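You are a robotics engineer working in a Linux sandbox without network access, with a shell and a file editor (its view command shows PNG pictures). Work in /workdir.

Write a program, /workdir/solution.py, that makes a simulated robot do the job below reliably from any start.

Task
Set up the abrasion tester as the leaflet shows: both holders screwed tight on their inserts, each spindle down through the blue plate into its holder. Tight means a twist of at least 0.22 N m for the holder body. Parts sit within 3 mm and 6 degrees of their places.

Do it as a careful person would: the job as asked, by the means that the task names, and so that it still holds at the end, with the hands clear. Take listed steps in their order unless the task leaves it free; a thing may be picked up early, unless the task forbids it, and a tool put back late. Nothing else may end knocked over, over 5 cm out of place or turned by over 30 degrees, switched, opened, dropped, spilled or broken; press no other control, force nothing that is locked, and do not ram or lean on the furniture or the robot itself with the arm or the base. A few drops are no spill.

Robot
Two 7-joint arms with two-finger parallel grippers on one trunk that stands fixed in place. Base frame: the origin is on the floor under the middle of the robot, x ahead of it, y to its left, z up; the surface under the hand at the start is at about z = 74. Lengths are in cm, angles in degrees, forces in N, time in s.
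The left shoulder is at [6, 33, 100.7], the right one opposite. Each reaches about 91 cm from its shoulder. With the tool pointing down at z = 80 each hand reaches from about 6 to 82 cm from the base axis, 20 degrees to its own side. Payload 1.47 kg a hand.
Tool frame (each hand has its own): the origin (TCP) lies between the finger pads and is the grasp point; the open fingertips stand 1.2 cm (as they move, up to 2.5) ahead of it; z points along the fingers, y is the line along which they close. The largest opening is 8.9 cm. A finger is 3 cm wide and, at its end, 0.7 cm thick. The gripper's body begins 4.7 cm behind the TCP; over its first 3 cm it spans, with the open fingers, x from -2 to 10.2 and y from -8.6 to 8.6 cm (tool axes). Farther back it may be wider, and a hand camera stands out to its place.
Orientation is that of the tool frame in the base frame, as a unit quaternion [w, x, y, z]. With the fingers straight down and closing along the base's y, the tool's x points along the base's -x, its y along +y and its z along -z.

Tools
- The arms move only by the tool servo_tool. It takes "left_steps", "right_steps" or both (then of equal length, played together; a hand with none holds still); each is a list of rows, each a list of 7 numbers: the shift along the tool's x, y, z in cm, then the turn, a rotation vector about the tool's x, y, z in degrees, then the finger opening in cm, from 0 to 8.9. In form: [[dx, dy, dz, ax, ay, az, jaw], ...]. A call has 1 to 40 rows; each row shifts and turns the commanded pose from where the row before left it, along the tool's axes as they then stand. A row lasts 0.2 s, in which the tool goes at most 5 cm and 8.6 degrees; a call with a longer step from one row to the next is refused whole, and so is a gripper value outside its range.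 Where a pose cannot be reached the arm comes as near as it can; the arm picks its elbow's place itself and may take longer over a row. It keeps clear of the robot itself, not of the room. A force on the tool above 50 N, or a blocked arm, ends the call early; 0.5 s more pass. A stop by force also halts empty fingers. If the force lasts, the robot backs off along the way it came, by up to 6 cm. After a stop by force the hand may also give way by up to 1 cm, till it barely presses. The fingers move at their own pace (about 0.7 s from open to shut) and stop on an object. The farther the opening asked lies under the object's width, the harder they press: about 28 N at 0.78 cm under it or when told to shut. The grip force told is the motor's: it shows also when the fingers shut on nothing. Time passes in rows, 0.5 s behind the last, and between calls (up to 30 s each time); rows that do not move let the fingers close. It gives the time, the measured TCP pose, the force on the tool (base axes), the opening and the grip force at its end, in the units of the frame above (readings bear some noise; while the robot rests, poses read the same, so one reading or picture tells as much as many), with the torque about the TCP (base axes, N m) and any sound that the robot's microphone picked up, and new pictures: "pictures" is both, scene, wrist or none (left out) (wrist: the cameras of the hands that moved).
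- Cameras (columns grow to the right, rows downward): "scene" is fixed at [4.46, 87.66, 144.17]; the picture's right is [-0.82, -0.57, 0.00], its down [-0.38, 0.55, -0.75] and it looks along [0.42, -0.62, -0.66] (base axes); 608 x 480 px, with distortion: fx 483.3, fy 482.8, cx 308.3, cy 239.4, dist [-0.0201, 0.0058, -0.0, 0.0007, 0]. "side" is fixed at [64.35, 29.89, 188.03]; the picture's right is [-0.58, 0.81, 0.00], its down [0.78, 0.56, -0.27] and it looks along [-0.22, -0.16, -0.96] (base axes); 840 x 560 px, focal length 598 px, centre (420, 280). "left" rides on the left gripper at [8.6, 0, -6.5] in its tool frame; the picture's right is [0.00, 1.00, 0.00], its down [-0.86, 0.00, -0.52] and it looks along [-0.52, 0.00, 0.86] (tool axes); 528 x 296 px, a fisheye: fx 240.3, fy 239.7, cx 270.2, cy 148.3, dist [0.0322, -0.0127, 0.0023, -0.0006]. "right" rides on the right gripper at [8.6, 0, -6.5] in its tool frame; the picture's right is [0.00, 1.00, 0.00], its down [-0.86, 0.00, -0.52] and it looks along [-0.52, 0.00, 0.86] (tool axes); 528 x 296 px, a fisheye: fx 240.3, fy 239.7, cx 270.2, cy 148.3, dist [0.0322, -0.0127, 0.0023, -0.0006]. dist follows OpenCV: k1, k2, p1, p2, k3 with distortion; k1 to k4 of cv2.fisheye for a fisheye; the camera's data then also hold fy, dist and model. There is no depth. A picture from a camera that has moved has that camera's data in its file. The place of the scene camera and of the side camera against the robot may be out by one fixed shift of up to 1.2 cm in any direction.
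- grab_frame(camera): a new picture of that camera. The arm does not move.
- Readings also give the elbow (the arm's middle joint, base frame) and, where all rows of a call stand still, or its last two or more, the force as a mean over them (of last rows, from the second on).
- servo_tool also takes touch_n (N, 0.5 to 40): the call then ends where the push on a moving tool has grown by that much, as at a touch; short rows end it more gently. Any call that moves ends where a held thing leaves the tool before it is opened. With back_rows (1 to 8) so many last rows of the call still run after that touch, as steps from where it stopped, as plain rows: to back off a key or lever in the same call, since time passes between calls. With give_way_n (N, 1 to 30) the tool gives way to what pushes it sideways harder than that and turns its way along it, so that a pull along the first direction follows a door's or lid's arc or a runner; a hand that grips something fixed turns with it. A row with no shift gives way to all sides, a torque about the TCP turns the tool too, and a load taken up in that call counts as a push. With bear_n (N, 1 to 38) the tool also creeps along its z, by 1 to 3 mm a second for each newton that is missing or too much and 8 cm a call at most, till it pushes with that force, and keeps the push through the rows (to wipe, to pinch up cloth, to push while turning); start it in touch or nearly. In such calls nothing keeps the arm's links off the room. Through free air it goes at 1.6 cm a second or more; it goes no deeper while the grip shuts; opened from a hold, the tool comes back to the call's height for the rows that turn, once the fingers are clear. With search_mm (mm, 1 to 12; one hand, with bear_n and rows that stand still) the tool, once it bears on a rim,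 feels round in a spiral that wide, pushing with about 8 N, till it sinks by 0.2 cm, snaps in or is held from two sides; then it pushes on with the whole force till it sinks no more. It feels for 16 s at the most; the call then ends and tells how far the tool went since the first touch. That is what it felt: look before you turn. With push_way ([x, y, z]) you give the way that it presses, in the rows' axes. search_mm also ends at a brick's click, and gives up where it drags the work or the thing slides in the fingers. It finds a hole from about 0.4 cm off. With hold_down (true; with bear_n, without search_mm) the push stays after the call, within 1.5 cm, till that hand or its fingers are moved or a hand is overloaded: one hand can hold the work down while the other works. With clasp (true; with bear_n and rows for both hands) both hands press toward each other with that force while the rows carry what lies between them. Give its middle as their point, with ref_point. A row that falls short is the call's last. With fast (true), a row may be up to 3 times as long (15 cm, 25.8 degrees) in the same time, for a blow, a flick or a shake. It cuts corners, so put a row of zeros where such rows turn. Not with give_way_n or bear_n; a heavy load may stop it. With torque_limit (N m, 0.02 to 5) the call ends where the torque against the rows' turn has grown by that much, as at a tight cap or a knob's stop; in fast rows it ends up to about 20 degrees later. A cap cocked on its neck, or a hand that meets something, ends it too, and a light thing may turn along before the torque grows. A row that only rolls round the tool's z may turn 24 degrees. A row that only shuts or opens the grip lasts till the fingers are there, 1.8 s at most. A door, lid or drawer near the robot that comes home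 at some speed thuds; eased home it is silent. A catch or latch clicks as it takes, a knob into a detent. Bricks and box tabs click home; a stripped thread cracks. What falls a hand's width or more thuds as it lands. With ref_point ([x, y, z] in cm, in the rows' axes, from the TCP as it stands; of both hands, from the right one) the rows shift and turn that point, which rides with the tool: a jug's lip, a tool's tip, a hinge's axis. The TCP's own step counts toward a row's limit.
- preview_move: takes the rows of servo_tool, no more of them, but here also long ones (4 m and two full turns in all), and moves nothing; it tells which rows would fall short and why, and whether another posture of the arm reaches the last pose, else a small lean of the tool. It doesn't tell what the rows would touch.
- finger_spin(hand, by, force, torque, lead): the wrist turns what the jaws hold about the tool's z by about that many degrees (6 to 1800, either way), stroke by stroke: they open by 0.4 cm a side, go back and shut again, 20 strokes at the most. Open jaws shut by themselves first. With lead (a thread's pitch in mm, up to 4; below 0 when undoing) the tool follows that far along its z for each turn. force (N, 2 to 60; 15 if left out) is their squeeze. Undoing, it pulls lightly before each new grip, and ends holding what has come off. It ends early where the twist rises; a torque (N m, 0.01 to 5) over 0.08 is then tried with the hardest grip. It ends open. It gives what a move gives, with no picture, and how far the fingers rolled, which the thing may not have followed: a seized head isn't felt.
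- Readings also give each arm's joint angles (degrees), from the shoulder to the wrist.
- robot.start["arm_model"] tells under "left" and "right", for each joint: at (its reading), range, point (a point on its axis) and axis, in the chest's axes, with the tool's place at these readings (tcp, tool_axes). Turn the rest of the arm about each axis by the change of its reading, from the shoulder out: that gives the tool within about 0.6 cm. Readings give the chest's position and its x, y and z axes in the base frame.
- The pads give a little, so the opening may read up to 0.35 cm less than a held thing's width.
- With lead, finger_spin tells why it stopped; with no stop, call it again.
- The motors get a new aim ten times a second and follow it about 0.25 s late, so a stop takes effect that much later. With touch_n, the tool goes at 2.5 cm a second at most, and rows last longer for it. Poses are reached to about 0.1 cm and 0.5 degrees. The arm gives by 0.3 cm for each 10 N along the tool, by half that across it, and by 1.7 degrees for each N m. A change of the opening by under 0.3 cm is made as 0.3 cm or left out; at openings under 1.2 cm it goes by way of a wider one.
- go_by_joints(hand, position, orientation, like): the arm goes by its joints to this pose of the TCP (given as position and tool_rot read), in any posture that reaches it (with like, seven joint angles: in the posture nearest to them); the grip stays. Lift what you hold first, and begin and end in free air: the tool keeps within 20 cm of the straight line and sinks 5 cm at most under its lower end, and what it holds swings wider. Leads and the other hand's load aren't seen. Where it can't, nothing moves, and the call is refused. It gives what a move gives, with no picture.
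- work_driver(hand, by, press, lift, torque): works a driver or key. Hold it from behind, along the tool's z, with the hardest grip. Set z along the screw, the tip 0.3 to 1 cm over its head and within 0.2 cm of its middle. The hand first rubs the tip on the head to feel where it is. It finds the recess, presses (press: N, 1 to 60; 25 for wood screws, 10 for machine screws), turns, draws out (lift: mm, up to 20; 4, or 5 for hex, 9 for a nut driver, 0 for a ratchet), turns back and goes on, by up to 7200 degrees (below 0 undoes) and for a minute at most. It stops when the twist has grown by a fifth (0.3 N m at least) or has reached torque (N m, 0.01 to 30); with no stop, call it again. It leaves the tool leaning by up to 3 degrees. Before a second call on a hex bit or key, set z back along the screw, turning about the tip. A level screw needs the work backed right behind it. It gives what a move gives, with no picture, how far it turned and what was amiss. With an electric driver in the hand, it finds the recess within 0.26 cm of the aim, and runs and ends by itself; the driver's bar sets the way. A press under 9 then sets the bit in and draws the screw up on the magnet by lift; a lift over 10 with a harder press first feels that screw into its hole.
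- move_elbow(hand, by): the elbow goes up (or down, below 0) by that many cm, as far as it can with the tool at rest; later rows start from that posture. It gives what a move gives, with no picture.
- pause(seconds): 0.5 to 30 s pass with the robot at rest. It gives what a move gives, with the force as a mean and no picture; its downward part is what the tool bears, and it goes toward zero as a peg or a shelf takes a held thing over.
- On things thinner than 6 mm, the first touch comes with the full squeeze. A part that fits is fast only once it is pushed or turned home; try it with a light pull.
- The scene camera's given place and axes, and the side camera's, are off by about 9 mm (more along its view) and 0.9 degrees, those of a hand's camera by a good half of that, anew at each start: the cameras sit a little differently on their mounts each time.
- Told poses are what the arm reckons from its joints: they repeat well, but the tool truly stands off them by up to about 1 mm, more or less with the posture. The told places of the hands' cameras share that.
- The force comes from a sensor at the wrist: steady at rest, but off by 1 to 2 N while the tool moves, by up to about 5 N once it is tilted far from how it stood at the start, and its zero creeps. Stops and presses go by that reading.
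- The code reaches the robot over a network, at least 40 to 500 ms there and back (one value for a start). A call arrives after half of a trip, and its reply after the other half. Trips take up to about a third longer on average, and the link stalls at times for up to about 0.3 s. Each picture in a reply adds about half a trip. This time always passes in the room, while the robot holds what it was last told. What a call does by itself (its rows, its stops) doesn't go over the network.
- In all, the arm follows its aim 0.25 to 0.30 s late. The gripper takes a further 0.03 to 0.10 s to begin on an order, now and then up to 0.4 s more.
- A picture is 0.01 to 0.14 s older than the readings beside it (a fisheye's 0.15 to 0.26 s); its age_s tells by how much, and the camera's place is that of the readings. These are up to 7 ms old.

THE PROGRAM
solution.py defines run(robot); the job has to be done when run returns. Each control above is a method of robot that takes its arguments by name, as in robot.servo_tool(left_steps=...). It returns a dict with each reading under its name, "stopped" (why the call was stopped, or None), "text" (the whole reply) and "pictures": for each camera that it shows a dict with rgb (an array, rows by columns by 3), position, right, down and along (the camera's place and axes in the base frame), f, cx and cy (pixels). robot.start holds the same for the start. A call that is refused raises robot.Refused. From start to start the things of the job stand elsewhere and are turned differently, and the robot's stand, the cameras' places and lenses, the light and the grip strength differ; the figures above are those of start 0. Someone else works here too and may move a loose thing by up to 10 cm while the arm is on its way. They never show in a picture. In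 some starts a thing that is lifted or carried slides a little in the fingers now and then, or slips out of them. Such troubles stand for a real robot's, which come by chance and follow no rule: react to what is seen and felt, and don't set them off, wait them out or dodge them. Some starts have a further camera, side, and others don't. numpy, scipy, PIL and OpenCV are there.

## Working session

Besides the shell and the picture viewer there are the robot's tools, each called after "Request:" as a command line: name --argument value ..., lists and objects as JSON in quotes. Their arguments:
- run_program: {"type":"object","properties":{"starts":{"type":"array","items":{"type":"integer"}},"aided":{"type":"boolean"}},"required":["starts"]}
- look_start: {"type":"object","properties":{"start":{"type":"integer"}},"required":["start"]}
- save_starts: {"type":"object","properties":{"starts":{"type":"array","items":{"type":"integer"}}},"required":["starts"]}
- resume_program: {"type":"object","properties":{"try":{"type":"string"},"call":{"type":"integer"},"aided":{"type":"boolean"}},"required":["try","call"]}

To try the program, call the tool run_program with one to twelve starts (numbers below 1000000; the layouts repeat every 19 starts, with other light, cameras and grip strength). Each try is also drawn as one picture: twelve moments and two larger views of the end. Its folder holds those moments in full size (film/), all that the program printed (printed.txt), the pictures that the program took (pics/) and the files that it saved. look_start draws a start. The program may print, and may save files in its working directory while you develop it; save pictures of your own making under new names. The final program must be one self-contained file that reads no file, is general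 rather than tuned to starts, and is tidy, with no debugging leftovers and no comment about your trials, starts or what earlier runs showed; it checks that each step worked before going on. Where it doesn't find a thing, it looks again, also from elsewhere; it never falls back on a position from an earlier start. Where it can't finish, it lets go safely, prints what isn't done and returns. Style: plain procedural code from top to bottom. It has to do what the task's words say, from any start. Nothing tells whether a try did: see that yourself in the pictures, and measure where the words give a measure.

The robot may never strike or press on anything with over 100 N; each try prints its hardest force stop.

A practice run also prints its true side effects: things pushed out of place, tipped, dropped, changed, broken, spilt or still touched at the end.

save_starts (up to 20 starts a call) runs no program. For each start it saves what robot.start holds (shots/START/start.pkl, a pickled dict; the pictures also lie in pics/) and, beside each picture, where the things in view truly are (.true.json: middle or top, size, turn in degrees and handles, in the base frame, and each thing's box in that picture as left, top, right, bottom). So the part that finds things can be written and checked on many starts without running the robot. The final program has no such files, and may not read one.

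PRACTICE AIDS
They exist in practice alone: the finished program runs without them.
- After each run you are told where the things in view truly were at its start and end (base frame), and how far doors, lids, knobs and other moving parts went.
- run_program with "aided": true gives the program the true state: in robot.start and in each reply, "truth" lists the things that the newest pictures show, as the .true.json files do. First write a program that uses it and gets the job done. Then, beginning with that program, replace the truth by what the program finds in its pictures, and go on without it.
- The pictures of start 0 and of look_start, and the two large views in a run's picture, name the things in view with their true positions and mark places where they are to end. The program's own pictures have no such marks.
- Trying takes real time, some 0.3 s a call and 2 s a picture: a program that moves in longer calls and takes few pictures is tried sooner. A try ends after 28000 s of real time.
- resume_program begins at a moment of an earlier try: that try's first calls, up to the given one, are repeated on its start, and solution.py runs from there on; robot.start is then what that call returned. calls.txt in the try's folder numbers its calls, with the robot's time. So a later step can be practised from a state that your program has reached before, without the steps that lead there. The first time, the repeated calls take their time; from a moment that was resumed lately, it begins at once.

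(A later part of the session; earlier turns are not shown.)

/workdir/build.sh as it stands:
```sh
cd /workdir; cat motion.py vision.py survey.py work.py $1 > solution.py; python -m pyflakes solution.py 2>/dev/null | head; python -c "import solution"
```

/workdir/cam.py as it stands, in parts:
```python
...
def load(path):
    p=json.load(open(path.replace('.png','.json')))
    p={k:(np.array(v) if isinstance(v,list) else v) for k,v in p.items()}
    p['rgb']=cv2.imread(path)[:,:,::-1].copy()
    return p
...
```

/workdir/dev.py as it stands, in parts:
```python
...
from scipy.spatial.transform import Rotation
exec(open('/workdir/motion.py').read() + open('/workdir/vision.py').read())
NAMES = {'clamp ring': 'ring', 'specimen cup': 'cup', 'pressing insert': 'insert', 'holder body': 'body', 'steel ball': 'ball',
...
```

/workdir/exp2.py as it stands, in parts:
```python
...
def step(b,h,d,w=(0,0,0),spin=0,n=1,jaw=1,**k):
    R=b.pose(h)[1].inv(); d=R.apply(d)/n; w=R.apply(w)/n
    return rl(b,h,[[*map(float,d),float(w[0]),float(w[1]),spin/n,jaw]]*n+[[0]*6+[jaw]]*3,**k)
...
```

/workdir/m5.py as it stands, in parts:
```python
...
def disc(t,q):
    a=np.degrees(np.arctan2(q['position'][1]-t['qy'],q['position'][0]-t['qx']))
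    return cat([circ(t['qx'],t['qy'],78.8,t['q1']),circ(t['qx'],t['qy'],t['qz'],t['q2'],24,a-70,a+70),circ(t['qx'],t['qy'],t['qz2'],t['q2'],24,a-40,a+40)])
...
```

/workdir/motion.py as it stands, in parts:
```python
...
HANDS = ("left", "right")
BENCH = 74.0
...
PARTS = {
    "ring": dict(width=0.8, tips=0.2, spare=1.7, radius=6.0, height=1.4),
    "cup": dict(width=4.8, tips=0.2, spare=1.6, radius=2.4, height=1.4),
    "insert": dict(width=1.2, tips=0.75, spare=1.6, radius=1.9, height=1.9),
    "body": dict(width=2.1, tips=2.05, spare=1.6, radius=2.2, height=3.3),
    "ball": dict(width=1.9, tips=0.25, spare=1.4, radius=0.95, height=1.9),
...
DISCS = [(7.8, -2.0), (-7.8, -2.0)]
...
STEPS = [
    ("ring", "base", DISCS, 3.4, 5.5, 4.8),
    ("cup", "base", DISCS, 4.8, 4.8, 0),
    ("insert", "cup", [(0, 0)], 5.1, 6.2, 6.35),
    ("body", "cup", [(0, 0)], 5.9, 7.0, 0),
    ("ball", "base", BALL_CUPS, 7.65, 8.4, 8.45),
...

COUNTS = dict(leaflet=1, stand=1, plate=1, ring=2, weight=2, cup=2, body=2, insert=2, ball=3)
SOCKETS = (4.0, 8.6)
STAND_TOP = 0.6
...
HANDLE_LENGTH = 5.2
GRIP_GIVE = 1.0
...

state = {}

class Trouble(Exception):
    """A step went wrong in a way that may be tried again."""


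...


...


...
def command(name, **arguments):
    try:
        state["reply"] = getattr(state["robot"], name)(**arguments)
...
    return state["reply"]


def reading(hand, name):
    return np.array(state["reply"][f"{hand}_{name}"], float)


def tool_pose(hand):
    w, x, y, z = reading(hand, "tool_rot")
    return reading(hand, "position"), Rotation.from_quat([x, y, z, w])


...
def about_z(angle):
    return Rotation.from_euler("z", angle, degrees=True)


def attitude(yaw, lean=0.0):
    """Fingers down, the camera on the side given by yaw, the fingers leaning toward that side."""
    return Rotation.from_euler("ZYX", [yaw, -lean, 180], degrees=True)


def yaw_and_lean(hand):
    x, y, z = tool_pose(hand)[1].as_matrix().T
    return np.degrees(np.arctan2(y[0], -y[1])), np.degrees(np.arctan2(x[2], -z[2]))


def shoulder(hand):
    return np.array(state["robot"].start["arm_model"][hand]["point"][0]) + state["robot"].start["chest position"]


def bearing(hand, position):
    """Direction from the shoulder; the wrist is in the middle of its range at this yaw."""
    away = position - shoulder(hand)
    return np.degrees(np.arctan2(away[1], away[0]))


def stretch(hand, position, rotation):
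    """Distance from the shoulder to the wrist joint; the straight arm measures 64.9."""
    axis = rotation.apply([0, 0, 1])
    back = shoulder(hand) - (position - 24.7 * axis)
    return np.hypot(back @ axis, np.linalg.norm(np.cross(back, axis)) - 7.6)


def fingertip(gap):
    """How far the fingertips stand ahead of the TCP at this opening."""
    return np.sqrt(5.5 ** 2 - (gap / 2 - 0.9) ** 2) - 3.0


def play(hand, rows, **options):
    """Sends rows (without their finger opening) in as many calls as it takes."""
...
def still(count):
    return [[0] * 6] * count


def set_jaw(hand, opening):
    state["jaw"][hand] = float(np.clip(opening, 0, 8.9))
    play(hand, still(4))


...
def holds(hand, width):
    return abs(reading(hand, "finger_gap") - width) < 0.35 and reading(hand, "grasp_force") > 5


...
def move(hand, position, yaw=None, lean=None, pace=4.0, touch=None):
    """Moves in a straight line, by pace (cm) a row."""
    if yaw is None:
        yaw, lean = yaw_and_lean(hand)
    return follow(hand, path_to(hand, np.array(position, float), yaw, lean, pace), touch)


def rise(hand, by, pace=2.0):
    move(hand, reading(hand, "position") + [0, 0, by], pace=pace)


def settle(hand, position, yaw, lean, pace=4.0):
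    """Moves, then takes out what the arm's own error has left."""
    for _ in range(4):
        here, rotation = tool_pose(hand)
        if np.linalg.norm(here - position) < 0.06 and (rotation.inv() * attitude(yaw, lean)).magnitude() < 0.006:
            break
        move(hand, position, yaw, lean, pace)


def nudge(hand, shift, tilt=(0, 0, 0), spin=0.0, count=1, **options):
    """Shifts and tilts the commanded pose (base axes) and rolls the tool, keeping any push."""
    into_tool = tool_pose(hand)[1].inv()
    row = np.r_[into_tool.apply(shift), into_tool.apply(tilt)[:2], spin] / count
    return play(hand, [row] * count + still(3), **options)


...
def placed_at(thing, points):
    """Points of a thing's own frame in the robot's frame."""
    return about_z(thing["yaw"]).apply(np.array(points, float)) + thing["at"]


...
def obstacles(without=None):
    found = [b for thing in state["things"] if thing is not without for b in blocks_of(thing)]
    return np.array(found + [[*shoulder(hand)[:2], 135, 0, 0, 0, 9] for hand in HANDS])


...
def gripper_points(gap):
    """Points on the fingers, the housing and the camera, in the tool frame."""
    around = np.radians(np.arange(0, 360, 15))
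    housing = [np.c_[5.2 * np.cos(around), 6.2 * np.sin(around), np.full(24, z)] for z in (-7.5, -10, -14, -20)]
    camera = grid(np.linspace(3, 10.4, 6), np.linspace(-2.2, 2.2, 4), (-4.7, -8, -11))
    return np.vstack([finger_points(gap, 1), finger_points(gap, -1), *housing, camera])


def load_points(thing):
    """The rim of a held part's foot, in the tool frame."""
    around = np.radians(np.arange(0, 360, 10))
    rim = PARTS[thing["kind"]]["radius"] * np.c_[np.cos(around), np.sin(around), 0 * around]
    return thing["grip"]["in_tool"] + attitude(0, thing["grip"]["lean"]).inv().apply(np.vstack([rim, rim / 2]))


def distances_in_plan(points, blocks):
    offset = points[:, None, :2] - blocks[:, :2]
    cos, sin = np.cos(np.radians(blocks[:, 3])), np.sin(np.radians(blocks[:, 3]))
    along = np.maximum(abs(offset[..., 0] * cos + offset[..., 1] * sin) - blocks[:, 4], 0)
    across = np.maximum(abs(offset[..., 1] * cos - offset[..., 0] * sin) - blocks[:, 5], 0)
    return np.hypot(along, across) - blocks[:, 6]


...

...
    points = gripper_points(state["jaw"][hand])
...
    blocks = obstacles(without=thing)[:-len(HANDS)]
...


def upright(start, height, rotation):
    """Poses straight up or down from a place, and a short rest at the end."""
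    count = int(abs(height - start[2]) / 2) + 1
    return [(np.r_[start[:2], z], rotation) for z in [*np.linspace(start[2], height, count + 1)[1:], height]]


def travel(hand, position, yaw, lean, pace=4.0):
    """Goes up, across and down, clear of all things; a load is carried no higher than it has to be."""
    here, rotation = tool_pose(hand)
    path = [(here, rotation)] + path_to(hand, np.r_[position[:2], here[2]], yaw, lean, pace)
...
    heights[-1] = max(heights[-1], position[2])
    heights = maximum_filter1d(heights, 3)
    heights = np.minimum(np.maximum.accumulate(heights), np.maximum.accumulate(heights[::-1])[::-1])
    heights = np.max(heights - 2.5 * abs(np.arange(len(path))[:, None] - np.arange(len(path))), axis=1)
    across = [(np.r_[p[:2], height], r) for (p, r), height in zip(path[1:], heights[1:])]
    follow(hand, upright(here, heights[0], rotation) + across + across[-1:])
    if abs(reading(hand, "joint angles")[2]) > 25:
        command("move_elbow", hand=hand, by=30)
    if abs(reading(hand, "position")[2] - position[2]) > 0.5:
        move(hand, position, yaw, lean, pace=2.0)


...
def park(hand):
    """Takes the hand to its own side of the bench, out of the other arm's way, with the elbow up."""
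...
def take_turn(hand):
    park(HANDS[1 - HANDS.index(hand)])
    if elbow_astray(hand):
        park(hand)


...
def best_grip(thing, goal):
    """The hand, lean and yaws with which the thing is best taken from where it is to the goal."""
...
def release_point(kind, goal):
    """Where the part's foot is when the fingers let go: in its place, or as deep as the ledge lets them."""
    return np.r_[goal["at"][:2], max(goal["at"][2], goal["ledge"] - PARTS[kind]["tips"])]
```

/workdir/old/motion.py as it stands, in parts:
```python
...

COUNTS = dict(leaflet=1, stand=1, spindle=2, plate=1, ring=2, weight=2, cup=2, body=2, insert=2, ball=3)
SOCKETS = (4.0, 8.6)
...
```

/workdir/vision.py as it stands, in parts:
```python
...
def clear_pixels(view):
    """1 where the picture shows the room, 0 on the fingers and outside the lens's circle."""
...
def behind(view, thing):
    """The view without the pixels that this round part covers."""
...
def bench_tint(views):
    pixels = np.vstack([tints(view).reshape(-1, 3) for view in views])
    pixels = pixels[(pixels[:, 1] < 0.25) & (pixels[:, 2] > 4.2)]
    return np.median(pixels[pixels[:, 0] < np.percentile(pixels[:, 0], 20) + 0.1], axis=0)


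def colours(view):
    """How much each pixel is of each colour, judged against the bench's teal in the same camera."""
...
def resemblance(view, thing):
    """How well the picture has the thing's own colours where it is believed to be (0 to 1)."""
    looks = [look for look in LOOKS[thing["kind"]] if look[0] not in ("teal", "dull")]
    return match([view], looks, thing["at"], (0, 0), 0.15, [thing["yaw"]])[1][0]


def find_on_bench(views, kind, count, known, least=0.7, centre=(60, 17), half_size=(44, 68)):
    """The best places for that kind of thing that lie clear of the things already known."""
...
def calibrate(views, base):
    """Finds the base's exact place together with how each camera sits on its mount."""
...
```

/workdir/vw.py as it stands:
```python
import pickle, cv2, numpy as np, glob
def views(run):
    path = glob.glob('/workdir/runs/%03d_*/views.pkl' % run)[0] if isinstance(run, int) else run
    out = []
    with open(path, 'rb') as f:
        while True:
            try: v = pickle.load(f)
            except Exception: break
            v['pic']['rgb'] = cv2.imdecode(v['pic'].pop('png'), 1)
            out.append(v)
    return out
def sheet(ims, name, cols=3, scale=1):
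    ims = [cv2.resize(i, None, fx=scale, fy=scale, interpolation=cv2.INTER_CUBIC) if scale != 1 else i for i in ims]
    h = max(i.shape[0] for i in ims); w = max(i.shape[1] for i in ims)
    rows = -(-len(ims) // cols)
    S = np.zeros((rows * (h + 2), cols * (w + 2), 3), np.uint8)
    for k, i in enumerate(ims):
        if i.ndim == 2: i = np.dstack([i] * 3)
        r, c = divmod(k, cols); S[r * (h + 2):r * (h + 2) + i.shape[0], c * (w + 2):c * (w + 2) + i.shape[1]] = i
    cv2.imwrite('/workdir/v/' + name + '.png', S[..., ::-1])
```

```bash
cd /workdir && cat > survey.py <<'E'


# ---------------------------------------------------------------- surveying the bench

def camera_over(hand, point, yaw, lean, distance):
    """The TCP's place when the camera looks at the point from that far."""
    picture = state["robot"].start["pictures"][hand]
    w, x, y, z = state["robot"].start[hand + "_tool_rot"]
    into_tool = Rotation.from_quat([x, y, z, w]).inv()
    seen = np.array(picture["position"]) + distance * np.array(picture["along"]) - state["robot"].start[hand + "_position"]
    return point - attitude(yaw, lean).apply(into_tool.apply(seen))


def view_of(hand, point, turn, lean, distance):
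    """A picture of that point, from as near to the wanted pose as the arm comes."""
    yaw = bearing(hand, point) + turn
    position = camera_over(hand, point, yaw, lean, distance)
    position[2] = max(position[2], BENCH + 16)
    outward = about_z(bearing(hand, point)).apply([1, 0, 0])
    while stretch(hand, position, attitude(yaw, lean)) > 61:
        position -= outward
    while stretch(hand, position, attitude(yaw, lean)) < 26:
        position += outward
    position[2] = max(position[2], clear_height(hand, position, attitude(yaw, lean)))
    try:
        travel(hand, position, yaw, lean)
    except Trouble:
        play(hand, still(2))
    return look(hand)


def sweep(shift=0.0):
    """Pictures of the whole bench from straight above."""
    views = []
    for hand, spots in (("right", [(40, -28), (72, -28), (70, 2), (40, 2)]), ("left", [(40, 28), (72, 28), (70, 60), (40, 60)])):
        take_turn(hand)
        state["jaw"][hand] = 8.9
        for x, y in spots:
            point = np.array([x - shift, y + shift, BENCH])
            views.append(view_of(hand, point, -bearing(hand, point), 31, 40))
        if hand not in state["bench tint"]:
            state["bench tint"][hand] = bench_tint(views[-4:])
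    for view in views:
        view["colours"] = colours(view)
    return views


def views_of_base(hand, base):
    take_turn(hand)
    poses = (0, 31, 24), (0, 0, 24), (75, 10, 24), (140, 0, 30), (140, -12, 25), (-75, 10, 24), (-140, 0, 24)
    return [view_of(hand, placed_at(base, [0, 0, 6]), *pose) for pose in poses]


def things_of(kind):
    return [thing for thing in state["things"] if thing["kind"] == kind]


def take_stock(views):
    """Lists all that stands on the bench; returns the kinds of which something is missing."""
    known = [t for t in state["things"] if t["kind"] in ("base", "spindle") or t.get("set")]
    missing = []
    for kind, count in COUNTS.items():
        count -= sum(t["kind"] == kind for t in known)
        found = find_on_bench(views, kind, count, known) if count else []
        known += found
        missing += [kind] * (count - len(found))
    state["things"] = known
    return missing


def survey():
    """Finds the base, calibrates both hand cameras on it, and finds everything else."""
    views = []
    for shift in SWEEP_SHIFTS:
        views += sweep(shift)
        state["things"] = find_on_bench(views, "base", 1, [], 0.45)
        if state["things"]:
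            base = state["things"][0]
            for kind in ("leaflet", "stand"):
                state["things"] += find_on_bench(views, kind, 1, state["things"])
            if calibrate(views + views_of_base("left", base) + views_of_base("right", base), base) > 0.6:
                break
    else:
        raise GiveUp("the tester's base was not found")
    for view in views:
        view["clear"] = clear_pixels(view)
    for shift in SWEEP_SHIFTS[1:]:
        if not take_stock(views):
            break
        views += sweep(shift)
    else:
        take_stock(views)
    state["things"] += [dict(kind="spindle", at=placed_at(stand, [x, 0, STAND_TOP]), yaw=0.0)
                        for stand in things_of("stand") for x in SOCKETS]


def find_again(hand, thing):
    """Looks for a thing that is not where it was: nearby first, then all over the bench."""
    others = [t for t in state["things"] if t is not thing]
    state["jaw"][hand] = 8.9
    views = [view_of(hand, thing["at"], turn, 20, 32) for turn in (40, -40)]
    found = find_on_bench(views, thing["kind"], 1, others, centre=thing["at"][:2], half_size=(14, 14))
    for shift in SWEEP_SHIFTS:
        if found:
            break
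        views += sweep(shift)
        found = find_on_bench(views, thing["kind"], 1, others)
    if not found:
        raise GiveUp(f"a {thing['kind']} is nowhere to be seen")
    thing.update(found[0])
E
cat > work.py <<'E'


# ---------------------------------------------------------------- picking and placing

def plan_freedoms(kind):
    return [0, 1, 5] if kind == "plate" else [0, 1]


def over(thing, grip, yaw, clear=1.0):
    """The TCP's place with the fingertips that far over the thing, ready to go down around it."""
    part = PARTS[thing["kind"]]
    return thing["at"] - attitude(yaw, grip["lean"]).apply(grip["in_tool"]) + [0, 0, part["height"] - part["tips"] + clear]


def is_there(view, seen):
    return seen["share"] > 0.62 and (seen["kind"] != "ball" or resemblance(view, seen) > 0.55)


def pick(thing, grip):
    hand, lean, yaw, kind = grip["hand"], grip["lean"], grip["take_yaw"], thing["kind"]
    take_turn(hand)
    state["jaw"][hand] = 8.0
    travel(hand, over(thing, grip, yaw, 2.0), yaw, lean)
    view = look(hand)
    seen = measure(view, thing, plan_freedoms(kind), span=0.9)
    if not is_there(view, seen):
        raise Trouble(f"the {kind} is not where it was")
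    yaw += seen["yaw"] - thing["yaw"]
    thing.update(at=seen["at"], yaw=seen["yaw"])
    position = thing["at"] - attitude(yaw, lean).apply(grip["in_tool"])
    state["jaw"][hand] = grip["width"] + PARTS[kind]["spare"]
    move(hand, over(thing, grip, yaw), yaw, lean, pace=0.4)
    if move(hand, position, yaw, lean, pace=0.5, touch=5):
        raise Trouble(f"the fingers met something on the way to the {kind}")
    settle(hand, position, yaw, lean)
    set_jaw(hand, grip["width"] - GRIP_GIVE)
    if not holds(hand, grip["width"]):
        raise Trouble(f"the grip on the {kind} missed")
    thing["grip"] = dict(grip, take_yaw=yaw, in_tool=grip["in_tool"] + [tool_pose(hand)[1].inv().apply(position - reading(hand, "position"))[0], 0, 0])
    state["held"][hand] = thing
    rise(hand, 4.5 if kind == "spindle" else 2.5, pace=0.7)


def lower_into_place(hand, position, yaw, lean, beyond, slack):
    """Lowers a held part to its place, hopping around it while the part lands too high."""
    hops = [(0, 0)] + [(r * np.cos(a), r * np.sin(a)) for r, count in ((0.13, 6), (0.26, 8))
                       for a in np.arange(count) * 2 * np.pi / count]
    for hop in hops:
        spot = position + [*hop, 0]
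        if hop != (0, 0):
            rise(hand, 0.4)
            move(hand, [*spot[:2], reading(hand, "position")[2]], yaw, lean)
        move(hand, spot - [0, 0, beyond], yaw, lean, pace=0.25, touch=3.5)
        if reading(hand, "position")[2] < position[2] + slack:
            return True
    return False


def aim(thing, goal):
    """Measures the goal and the held part in one picture; returns how far the part has slid down."""
    grip, guide = thing["grip"], goal.get("guide")
    view = look(grip["hand"])
    position, rotation = view["tool"]
    held = dict(kind=thing["kind"], at=position + rotation.apply(grip["in_tool"]), yaw=goal["yaw"])
    if guide and thing["kind"] != "plate":
        seen = measure(behind(view, held), guide, [0, 1], span=0.5)
        if seen["share"] > 0.55:
            goal["at"][:2] = placed_at(seen, [*goal["place"], 0])[:2]
    if goal["ledge"] > BENCH:
        return 0.0
    return max(held["at"][2] - measure(view, held, [2], span=1.0)["at"][2], 0)


def place(thing, goal, yaw):
    grip, kind = thing["grip"], thing["kind"]
    hand, lean = grip["hand"], grip["lean"]
    from_foot = -attitude(yaw, lean).apply(grip["in_tool"])
    travel(hand, np.r_[goal["at"][:2], goal["entry"] + 3.5] + from_foot, yaw, lean, pace=1.5 if kind == "ball" else 3.0)
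    slide = aim(thing, goal)
    settle(hand, np.r_[goal["at"][:2], goal["entry"] + slide + 1.2] + from_foot, yaw, lean, pace=1.0)
    on_ledge = release_point(kind, goal)[2] > goal["at"][2]
    position = release_point(kind, goal) + from_foot + [0, 0, slide]
    if not lower_into_place(hand, position, yaw, lean, 0 if on_ledge else slide + 0.6, 0.9 if kind == "ring" else 0.4):
        raise Trouble(f"the {kind} does not go into its place")
    let_go(hand)
    thing.update(at=goal["at"].copy(), yaw=goal["yaw"])
    move(hand, over(thing, grip, yaw, 1.5), yaw, lean, pace=1.0)
    state["jaw"][hand] = 8.0
    rise(hand, 1.5, pace=0.5)


def let_go(hand):
    thing, state["held"][hand] = state["held"][hand], None
    set_jaw(hand, thing["grip"]["width"] + 1.2)


def check_placed(hand, thing, goal):
    """Looks whether the part sits in its place; if not, notes where it can be taken hold of again."""
    kind = thing["kind"]
    view = look(hand)
    if kind == "ball":
        if resemblance(view, thing) > 0.55:
            return
        raise Trouble("the ball is not in its cup")
    seen = measure(view, thing, plan_freedoms(kind), span=0.9)
    if not is_there(view, seen):
        raise Trouble(f"the {kind} is not in its place")
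    thing.update(at=seen["at"], yaw=seen["yaw"])
    if np.linalg.norm(seen["at"] - goal["at"]) > TOLERANCES.get(kind, 0.3):
        thing["at"][2] = release_point(kind, goal)[2]
        raise Askew(f"the {kind} sits beside its place")


# ---------------------------------------------------------------- screwing

def push(hand, centre, force, zero):
    """Presses the holder down with this force and none sideways; returns the shift that it took."""
    total = np.zeros(3)
    for _ in range(20):
        felt = reading(hand, "mean force") - zero
        position, rotation = tool_pose(hand)
        if abs(felt[2] - force) < 1.2 and np.hypot(*felt[:2]) < 1 + 0.02 * force:
            break
        down = np.clip(0.045 * (force - felt[2]), -0.5, 0.5)
        shift = np.r_[0.4 * (centre - position)[:2] + 0.025 * felt[:2], -down]
        if total[2] < -0.5:
            shift[:2] -= total[:2] / total[2] * down
        tilt = np.degrees(np.cross(rotation.apply([0, 0, 1]), [0, 0, -1]))
        total += shift
        if nudge(hand, shift, 0.5 * tilt):
            raise Trouble("the push on the holder was stopped")
    return total


def grip_neck(hand, neck, turn):
    """Takes the body by its neck, fingertips on its shoulder; returns the force read without load."""
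    yaw = bearing(hand, neck) + turn
    move(hand, neck + [0, 0, 0.5], yaw, 0)
    settle(hand, neck, yaw, 0)
    play(hand, still(3))
    zero = reading(hand, "mean force")
    set_jaw(hand, PARTS["body"]["width"] - GRIP_GIVE)
    if not holds(hand, PARTS["body"]["width"]):
        raise Trouble("the holder body is not between the fingers")
    return zero


def release_neck(hand):
    set_jaw(hand, 3.6)
    nudge(hand, [0, 0, 0.5])


def run_down(hand, neck, seated, strokes):
    """Turns the body down its thread; the push keeps the cup from turning along."""
    for _ in range(strokes):
        shift = push(hand, neck, 13, grip_neck(hand, neck, 135))
        if nudge(hand, [0, 0, -0.075], spin=270, count=18):
            raise Trouble("the holder body jams")
        nudge(hand, -shift)
        release_neck(hand)
        neck[2] = max(neck[2] - 0.075, seated)


def tighten(hand, neck):
    """Turns the body under a hard push; tells whether it then stands the full twist, all the way down."""
    zero = grip_neck(hand, neck, 50)
    twist_zero = reading(hand, "torque")[2]
    push(hand, neck, 45, zero)
    nudge(hand, [0, 0, 0], spin=60, count=20)
    push(hand, neck, 45, zero)
    is_down = reading(hand, "position")[2] < neck[2] + 0.25
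    nudge(hand, [0, 0, 0], spin=-0.6)
    twist = reading(hand, "torque")[2] - twist_zero
    stopped = nudge(hand, [0, 0, 0], spin=30, count=20, torque_limit=float(TIGHT - twist))
    if not stopped:
        push(hand, neck, 2, zero)
    release_neck(hand)
    return is_down and "torque" in (stopped or "")


def look_at_holder(hand, body, neck):
    """Returns the middle of the disc under the holder and the body as it is seen."""
    state["jaw"][hand] = 8.0
    travel(hand, neck + [0, 0, 5], bearing(hand, neck) + 45, 0)
    view, base = look(hand), things_of("base")[0]
    seen = measure(behind(view, body), base, [0, 1], span=0.3)
    discs = [placed_at(seen if seen["share"] > 0.55 else base, [x, y, 0]) for x, y in DISCS]
    return min(discs, key=lambda disc: np.linalg.norm(disc - neck))[:2], measure(view, body, [0, 1], span=0.9)


def screw_tight(body):
    """Screws the body onto its cup and leaves the holder in the middle of its disc."""
    hand = min(HANDS, key=lambda h: abs(np.linalg.norm((body["at"] - shoulder(h))[:2]) - 48))
    take_turn(hand)
    neck = body["at"] + [0, 0, SHOULDER + fingertip(PARTS["body"]["width"])]
    seated = neck[2] - THREAD_TRAVEL
    neck[:2] = look_at_holder(hand, body, neck)[0]
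    state["jaw"][hand] = 4.5
    for strokes in (5, 0, 2, 4):
        run_down(hand, neck, seated, strokes)
        if tighten(hand, neck):
            break
    else:
        raise GiveUp("a holder body does not get tight")
    body["at"] = np.r_[neck[:2], body["at"][2] - THREAD_TRAVEL]
    for _ in range(3):
        for turn in (-45, 45):
            grip_neck(hand, neck, turn)
            release_neck(hand)
        neck[:2], seen = look_at_holder(hand, body, neck)
        if seen["share"] > 0.55 and np.linalg.norm(seen["at"][:2] - neck[:2]) < 0.18:
            return
        state["jaw"][hand] = 4.5
    raise GiveUp("a holder does not stay in the middle of its disc")


# ---------------------------------------------------------------- the job

def next_move(kind, goals):
    """Pairs loose parts with open places so that all of them can be served."""
    loose = [thing for thing in things_of(kind) if not thing.get("set")]
    if len(loose) < len(goals):
        raise GiveUp(f"a {kind} was not found")
    grips = {(i, j): best_grip(thing, goal) for i, thing in enumerate(loose) for j, goal in enumerate(goals)}
    pairings = [list(enumerate(order)) for order in itertools.permutations(range(len(goals)))]
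    pairing = min(pairings, key=lambda pairs: sum(min(grips[pair]["cost"], 50) for pair in pairs))
    i, j = min(pairing, key=lambda pair: grips[pair]["cost"])
    if np.isinf(grips[i, j]["cost"]):
        raise GiveUp(f"a {kind} cannot be reached")
    return loose[i], goals[j], grips[i, j]


def put_back(thing):
    """Returns a held part to where it was taken from."""
    hand = thing["grip"]["hand"]
    rise(hand, 3)
    entry = thing["at"][2] + (3.0 if thing["kind"] == "spindle" else 0)
    place(thing, dict(at=thing["at"], yaw=thing["yaw"], entry=entry, ledge=0), thing["grip"]["take_yaw"])


def back_off(hand):
    set_jaw(hand, max(state["jaw"][hand], reading(hand, "finger_gap") + 1.2) if reading(hand, "grasp_force") > 5 else state["jaw"][hand])
    rise(hand, 5)


def serve(thing, goal, grip):
    """One attempt to bring a part to its place; after a trouble, the part is left ready for the next."""
    hand = grip["hand"]
    try:
        pick(thing, grip)
        place(thing, goal, grip["leave_yaw"])
        check_placed(hand, thing, goal)
        return True
    except Askew:
        return False
    except Trouble:
        state["misses"].append((hand, reading(hand, "position") + tool_pose(hand)[1].apply(grip["in_tool"]), yaw_and_lean(hand)[0]))
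    try:
        if state["held"][hand]:
            put_back(thing)
        else:
            back_off(hand)
    except Trouble:
        if state["held"][hand]:
            raise GiveUp(f"a {thing['kind']} could not be put back")
    find_again(hand, thing)
    return False


def do_step(kind, guide_kind, places, foot, entry, ledge):
    goals = [dict(at=np.r_[placed_at(guide, [*spot, 0])[:2], BENCH + foot], yaw=guide["yaw"], entry=BENCH + entry,
                  ledge=BENCH + ledge, guide=guide, place=spot) for guide in things_of(guide_kind) for spot in places]
    for _ in range(len(goals) + 7):
        thing, goal, grip = next_move(kind, goals)
        if serve(thing, goal, grip):
            if kind == "body":
                screw_tight(thing)
            thing["set"] = True
            goals = [other for other in goals if other is not goal]
            if not goals:
                return
    raise GiveUp(f"a {kind} could not be set in its place")


def clear_hands():
    """Sets down whatever is still held and takes both hands away."""
    for hand in HANDS:
        try:
            if state["held"][hand]:
                move(hand, np.r_[reading(hand, "position")[:2], BENCH], pace=0.5, touch=4)
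                let_go(hand)
            if reading(hand, "position")[2] < BENCH + 20:
                back_off(hand)
            park(hand)
        except Trouble as trouble:
            print(f"The hands are not clear: {trouble}.")


def run(robot):
    cv2.setNumThreads(1)
    state.update(robot=robot, reply=robot.start, things=[], misses=[], held=dict.fromkeys(HANDS),
                 jaw=dict.fromkeys(HANDS, 8.9), correction={hand: np.zeros(6) for hand in HANDS})
    state["bench tint"] = {}
    steps = list(STEPS)
    try:
        survey()
        while steps:
            do_step(*steps[0])
            steps.pop(0)
    except (GiveUp, Trouble) as reason:
        print(f"Stopped because {reason}. Not done: the steps for {', '.join(step[0] for step in steps)}.")
    clear_hands()
E
python - <<'E'
s = open('/workdir/motion.py').read()
s = s.replace('''class Trouble(Exception):
    """A step went wrong in a way that may be tried again."""
''', '''class Trouble(Exception):
    """A step went wrong in a way that may be tried again."""


class Askew(Trouble):
    """A part was set down beside its place, and where it sits is known."""


class GiveUp(Exception):
    """The job cannot be finished."""
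''')
s = s.replace('COUNTS = dict(leaflet=1, stand=1, spindle=2, plate=1,', 'COUNTS = dict(leaflet=1, stand=1, plate=1,')
s = s.replace("GRIP_GIVE = 1.0\n", "GRIP_GIVE = 1.0\nSWEEP_SHIFTS = (0, 6, -6)\nTOLERANCES = dict(cup=0.22, body=0.7)\nSHOULDER = 1.95\nTHREAD_TRAVEL = 0.35\nTIGHT = 0.27\n")
s = s.replace('''    state["reply"] = getattr(state["robot"], name)(**arguments)
''', '''    try:
        state["reply"] = getattr(state["robot"], name)(**arguments)
    except state["robot"].Refused as refusal:
        raise Trouble(f"the robot refused a move ({refusal})")
''')
a = s.index('def height_to_clear'); b = s.index('def upright')
s = s[:a] + '''def clear_height(hand, position, rotation):
    """The least height of the TCP at which the hand and its load pass over everything at that place."""
    thing = state["held"][hand]
    points = gripper_points(state["jaw"][hand])
    points = rotation.apply(np.vstack([points, load_points(thing)]) if thing else points) + [*position[:2], 0]
    blocks = obstacles(without=thing)[:-len(HANDS)]
    return np.max(blocks[:, 2] - points[:, 2:] + 1.8, where=distances_in_plan(points, blocks) < 1.8, initial=BENCH)


''' + s[b:]
s = s.replace('''    thing, (here, rotation) = state["held"][hand], tool_pose(hand)
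    points = gripper_points(state["jaw"][hand])
    points = np.vstack([points, load_points(thing)]) if thing else points
    blocks = obstacles(without=thing)[:-len(HANDS)]
''', '''    here, rotation = tool_pose(hand)
''').replace('''    heights = np.array([height_to_clear(r.apply(points) + [*p[:2], 0], blocks, 1.8) for p, r in path])
    heights = np.maximum(heights, here[2] if thing else max(here[2], position[2]))
''', '''    lowest = here[2] if state["held"][hand] else max(here[2], position[2])
    heights = np.array([max(lowest, clear_height(hand, *pose)) for pose in path])
''')
open('/workdir/motion.py', 'w').write(s)
E
cat > aided.py <<'E'


import pickle, sys
LOG = {}
NAMES = {'clamp ring': 'ring', 'specimen cup': 'cup', 'pressing insert': 'insert', 'holder body': 'body', 'steel ball': 'ball',
         'guide plate': 'plate', 'spindle': 'spindle', 'loading weight': 'weight', 'abrasion tester base': 'base', 'spindle stand': 'stand', 'leaflet': 'leaflet'}
np.set_printoptions(precision=2, suppress=True, linewidth=200, legacy='1.25')
def note(*a):
    if 'out' not in LOG: LOG['out'] = open('out.txt', 'w', buffering=1)
    print('%d %.0f' % (LOG.get('n', 0), state['reply']['time']), *a, file=LOG['out'])
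def caller(k=2): return sys._getframe(k).f_code.co_name
_command = command
def command(name, **a):
    t = state['reply']['time']; j = {h: reading(h, 'joint angles').round() for h in HANDS}
    LOG['n'] = LOG.get('n', 0) + 1
    r = _command(name, **a)
    odd = [l for l in r['text'].split('\n') if 'out of reach' in l or 'sound' in l or 'heard' in l]
    if odd or (r['stopped'] and 'touch_n' not in a and 'torque_limit' not in a): note('ODD', name, r['stopped'], odd)
    if name != 'servo_tool': note(name, a['hand'], j[a['hand']], reading(a['hand'], 'joint angles').round(), '%.1fs' % (r['time'] - t))
    return r
_look = look
class Grab:
    def __init__(self, robot): self.robot = robot
    def __getattr__(self, k): return getattr(self.robot, k)
    def grab_frame(self, camera):
        LOG['n'] = LOG.get('n', 0) + 1
        LOG['r'] = self.robot.grab_frame(camera=camera); return LOG['r']
def look(hand):
    if not isinstance(state['robot'], Grab): state['robot'] = Grab(state['robot'])
    view = _look(hand); r = LOG['r']
    if 'f' not in LOG: LOG['f'] = open('views.pkl', 'wb')
    p = dict(r['pictures'][hand]); p['png'] = cv2.imencode('.png', p.pop('rgb'))[1]
    pos, rot = tool_pose(hand)
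    pickle.dump(dict(tag=caller(), hand=hand, pic=p, truth=r.get('truth'), pos=pos, quat=rot.as_quat(), gap=view['gap'], time=state['reply']['time'], joints=reading(hand, 'joint angles'), call=LOG['n'], state=snapshot()), LOG['f']); LOG['f'].flush()
    T = view['truth'] = r.get('truth') or []
    old = LOG.get('T')
    if old and [t['name'] for t in old] == [t['name'] for t in T]:
        for a, b in zip(old, T):
            if np.linalg.norm(np.subtract(a['centre'], b['centre'])) > .18 and (NAMES[a['name']] != LOG.get('kind') or caller() in ('pick', 'view_of')): note('MOVED', a['name'], a['centre'], b['centre'], b['tilt'])
    LOG['T'] = T
    return view
def snapshot(): return {k: v for k, v in state.items() if k not in ('robot', 'reply')}
_measure = measure
def measure(view, thing, free, span=0.6):
    m = _measure(view, thing, free, span)
    c = [t for t in view.get('truth') or [] if NAMES[t['name']] == thing['kind']]
    more = ''
    if c:
        t = min(c, key=lambda t: np.linalg.norm(t['centre'] - m['at']))
        foot = np.array(t['centre']) - [0, 0, PARTS[thing['kind']]['height'] / 2 if thing['kind'] in PARTS else 5.4]
        more = 'err %s tilt %s' % (m['at'] - foot, t['tilt'])
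    note('  see', caller(), thing['kind'], m['at'] - thing['at'], 'sh %.2f' % m['share'], more)
    return m
def noisy(cls):
    def init(self, *a): Exception.__init__(self, *a); note(type(self).__name__.upper(), *a)
    cls.__init__ = init
noisy(Trouble); noisy(GiveUp)
def logged(name, after=None, before=None):
    f = globals()[name]
    def g(*a, **k):
        if before: before(*a, **k)
        r = f(*a, **k)
        if after: after(r, *a, **k)
        return r
    globals()[name] = g
def plan_note(thing, goal, g):
    LOG['kind'] = thing['kind']
    note('plan', thing['kind'], thing['at'].round(1), goal['at'].round(1), g['hand'], 'lean', g['lean'], 'yaws %.0f %.0f cost %.1f' % (g['take_yaw'], g['leave_yaw'], g['cost']), reading(g['hand'], 'joint angles').round())
logged('serve', before=plan_note)
logged('calibrate', lambda r, *a: note('calibrated %.2f' % r, state['correction']))
logged('take_stock', lambda r, *a: note('missing', r))
logged('find_again', lambda r, h, t: note('found', t['kind'], t['at'], t.get('score')))
logged('lower_into_place', lambda r, h, p, *a: note('  lowered', r, reading(h, 'position') - p, reading(h, 'wrist_force'), reading(h, 'finger_gap')))
logged('tighten', lambda r, h, n: note('  tight', r, LOG.get('pz', 0) - n[2]))
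logged('push', lambda r, h, *a: LOG.update(pz=reading(h, 'position')[2]))
logged('aim', lambda r, t, g: note('  aim slide %.2f' % r, [(x['centre'], x['tilt']) for x in LOG['T'] if NAMES[x['name']] == 'ring'] if t['kind'] == 'ring' else ''))
E
sh build.sh aided.py; cat fake.py | head -60
```

```text
# a kinematic stand-in for the robot that replays recorded survey pictures, to catch plain errors
import pickle, numpy as np, sys, importlib, os
from scipy.spatial.transform import Rotation
from vw import views
class Fake:
    class Refused(Exception): pass
    def __init__(s, layout, f):
        s.start = pickle.load(open(f'/workdir/shots/{layout}/start.pkl', 'rb')); s.r = {k: v for k, v in s.start.items() if k != 'pictures'}
        s.V = views(f); s.n = 0
    def servo_tool(s, left_steps=None, right_steps=None, **o):
        for h, rows in (('left', left_steps), ('right', right_steps)):
            if not rows: continue
            p = np.array(s.r[h + '_position']); w, x, y, z = s.r[h + '_tool_rot']; R = Rotation.from_quat([x, y, z, w])
            for r in rows:
                assert np.linalg.norm(r[:3]) <= 5 and (np.linalg.norm(r[3:6]) <= 8.6 or (abs(r[5]) <= 24 and not any(r[3:5]))), r
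                p = p + R.apply(r[:3]); R = R * Rotation.from_rotvec(r[3:6], degrees=True)
            x, y, z, w = R.as_quat(); s.r[h + '_position'] = p.tolist(); s.r[h + '_tool_rot'] = [w, x, y, z]; s.r[h + '_finger_gap'] = r[6]
            s.r[h + '_joint angles'] = [0] * 7
        s.r['time'] += .2 * len(rows or left_steps) + .5
        return dict(s.r, stopped=None)
    def grab_frame(s, camera):
        v = [v for v in s.V if v['hand'] == camera and not v.get('used')][0]; v['used'] = 1
        return dict(pictures={camera: v['pic']}, truth=v['truth'])
if __name__ == '__main__':
    import solution; os.chdir('/tmp'); solution.run(Fake(0, '/workdir/runs/023_start19/views.pkl'))
```

```bash
cd /workdir && sed -i "s/return dict(s.r, stopped=None)/return dict(s.r, stopped=None, text='')/" fake.py && sed -i "s#Fake(0, '/workdir/runs/023_start19/views.pkl')#Fake(9, '/workdir/runs/025_start47/views.pkl')#" fake.py && time python fake.py 2>&1 | tail -8; cat /tmp/out.txt | cut -c1-200 | head
```

```text
Stopped because a ring is nowhere to be seen. Not done: the steps for ring, cup, insert, body, ball, plate, spindle, weight.
54 107 calibrated 0.78 {'left': array([ 0.02, -0.04, -0.69,  0.11,  0.12, -0.18]), 'right': array([-0.37,  0.49, -0.68, -0.09, -0.19, -0.13])}
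54 107 missing ['cup']
56 112 MOVED clamp ring [33.7, 51.7, 74.7] [34.1, 34.4, 78.1] 0
56 112 MOVED specimen cup [24.0, -12.1, 74.7] [34.1, 34.4, 79.5] 0
56 112 MOVED clamp ring [33.7, 72.8, 74.7] [34.6, 18.8, 78.1] 0
56 112 MOVED specimen cup [35.3, -25.5, 74.7] [34.6, 18.8, 79.5] 0
66 129 MOVED clamp ring [34.1, 34.4, 78.1] [33.7, 51.7, 74.7] 0
66 129 MOVED specimen cup [34.1, 34.4, 79.5] [24.0, -12.1, 74.7] 0
66 129 MOVED clamp ring [34.6, 18.8, 78.1] [33.7, 72.8, 74.7] 0
66 129 MOVED specimen cup [34.6, 18.8, 79.5] [35.3, -25.5, 74.7] 0
real	1m13.961s
user	1m14.510s
sys	0m0.776s
```

```bash
cd /workdir && sed -i 's/attitude(yaw, lean)) < 26:/attitude(yaw, lean)) < 22:/' survey.py && sh build.sh aided.py
```

```text
(no output)
```

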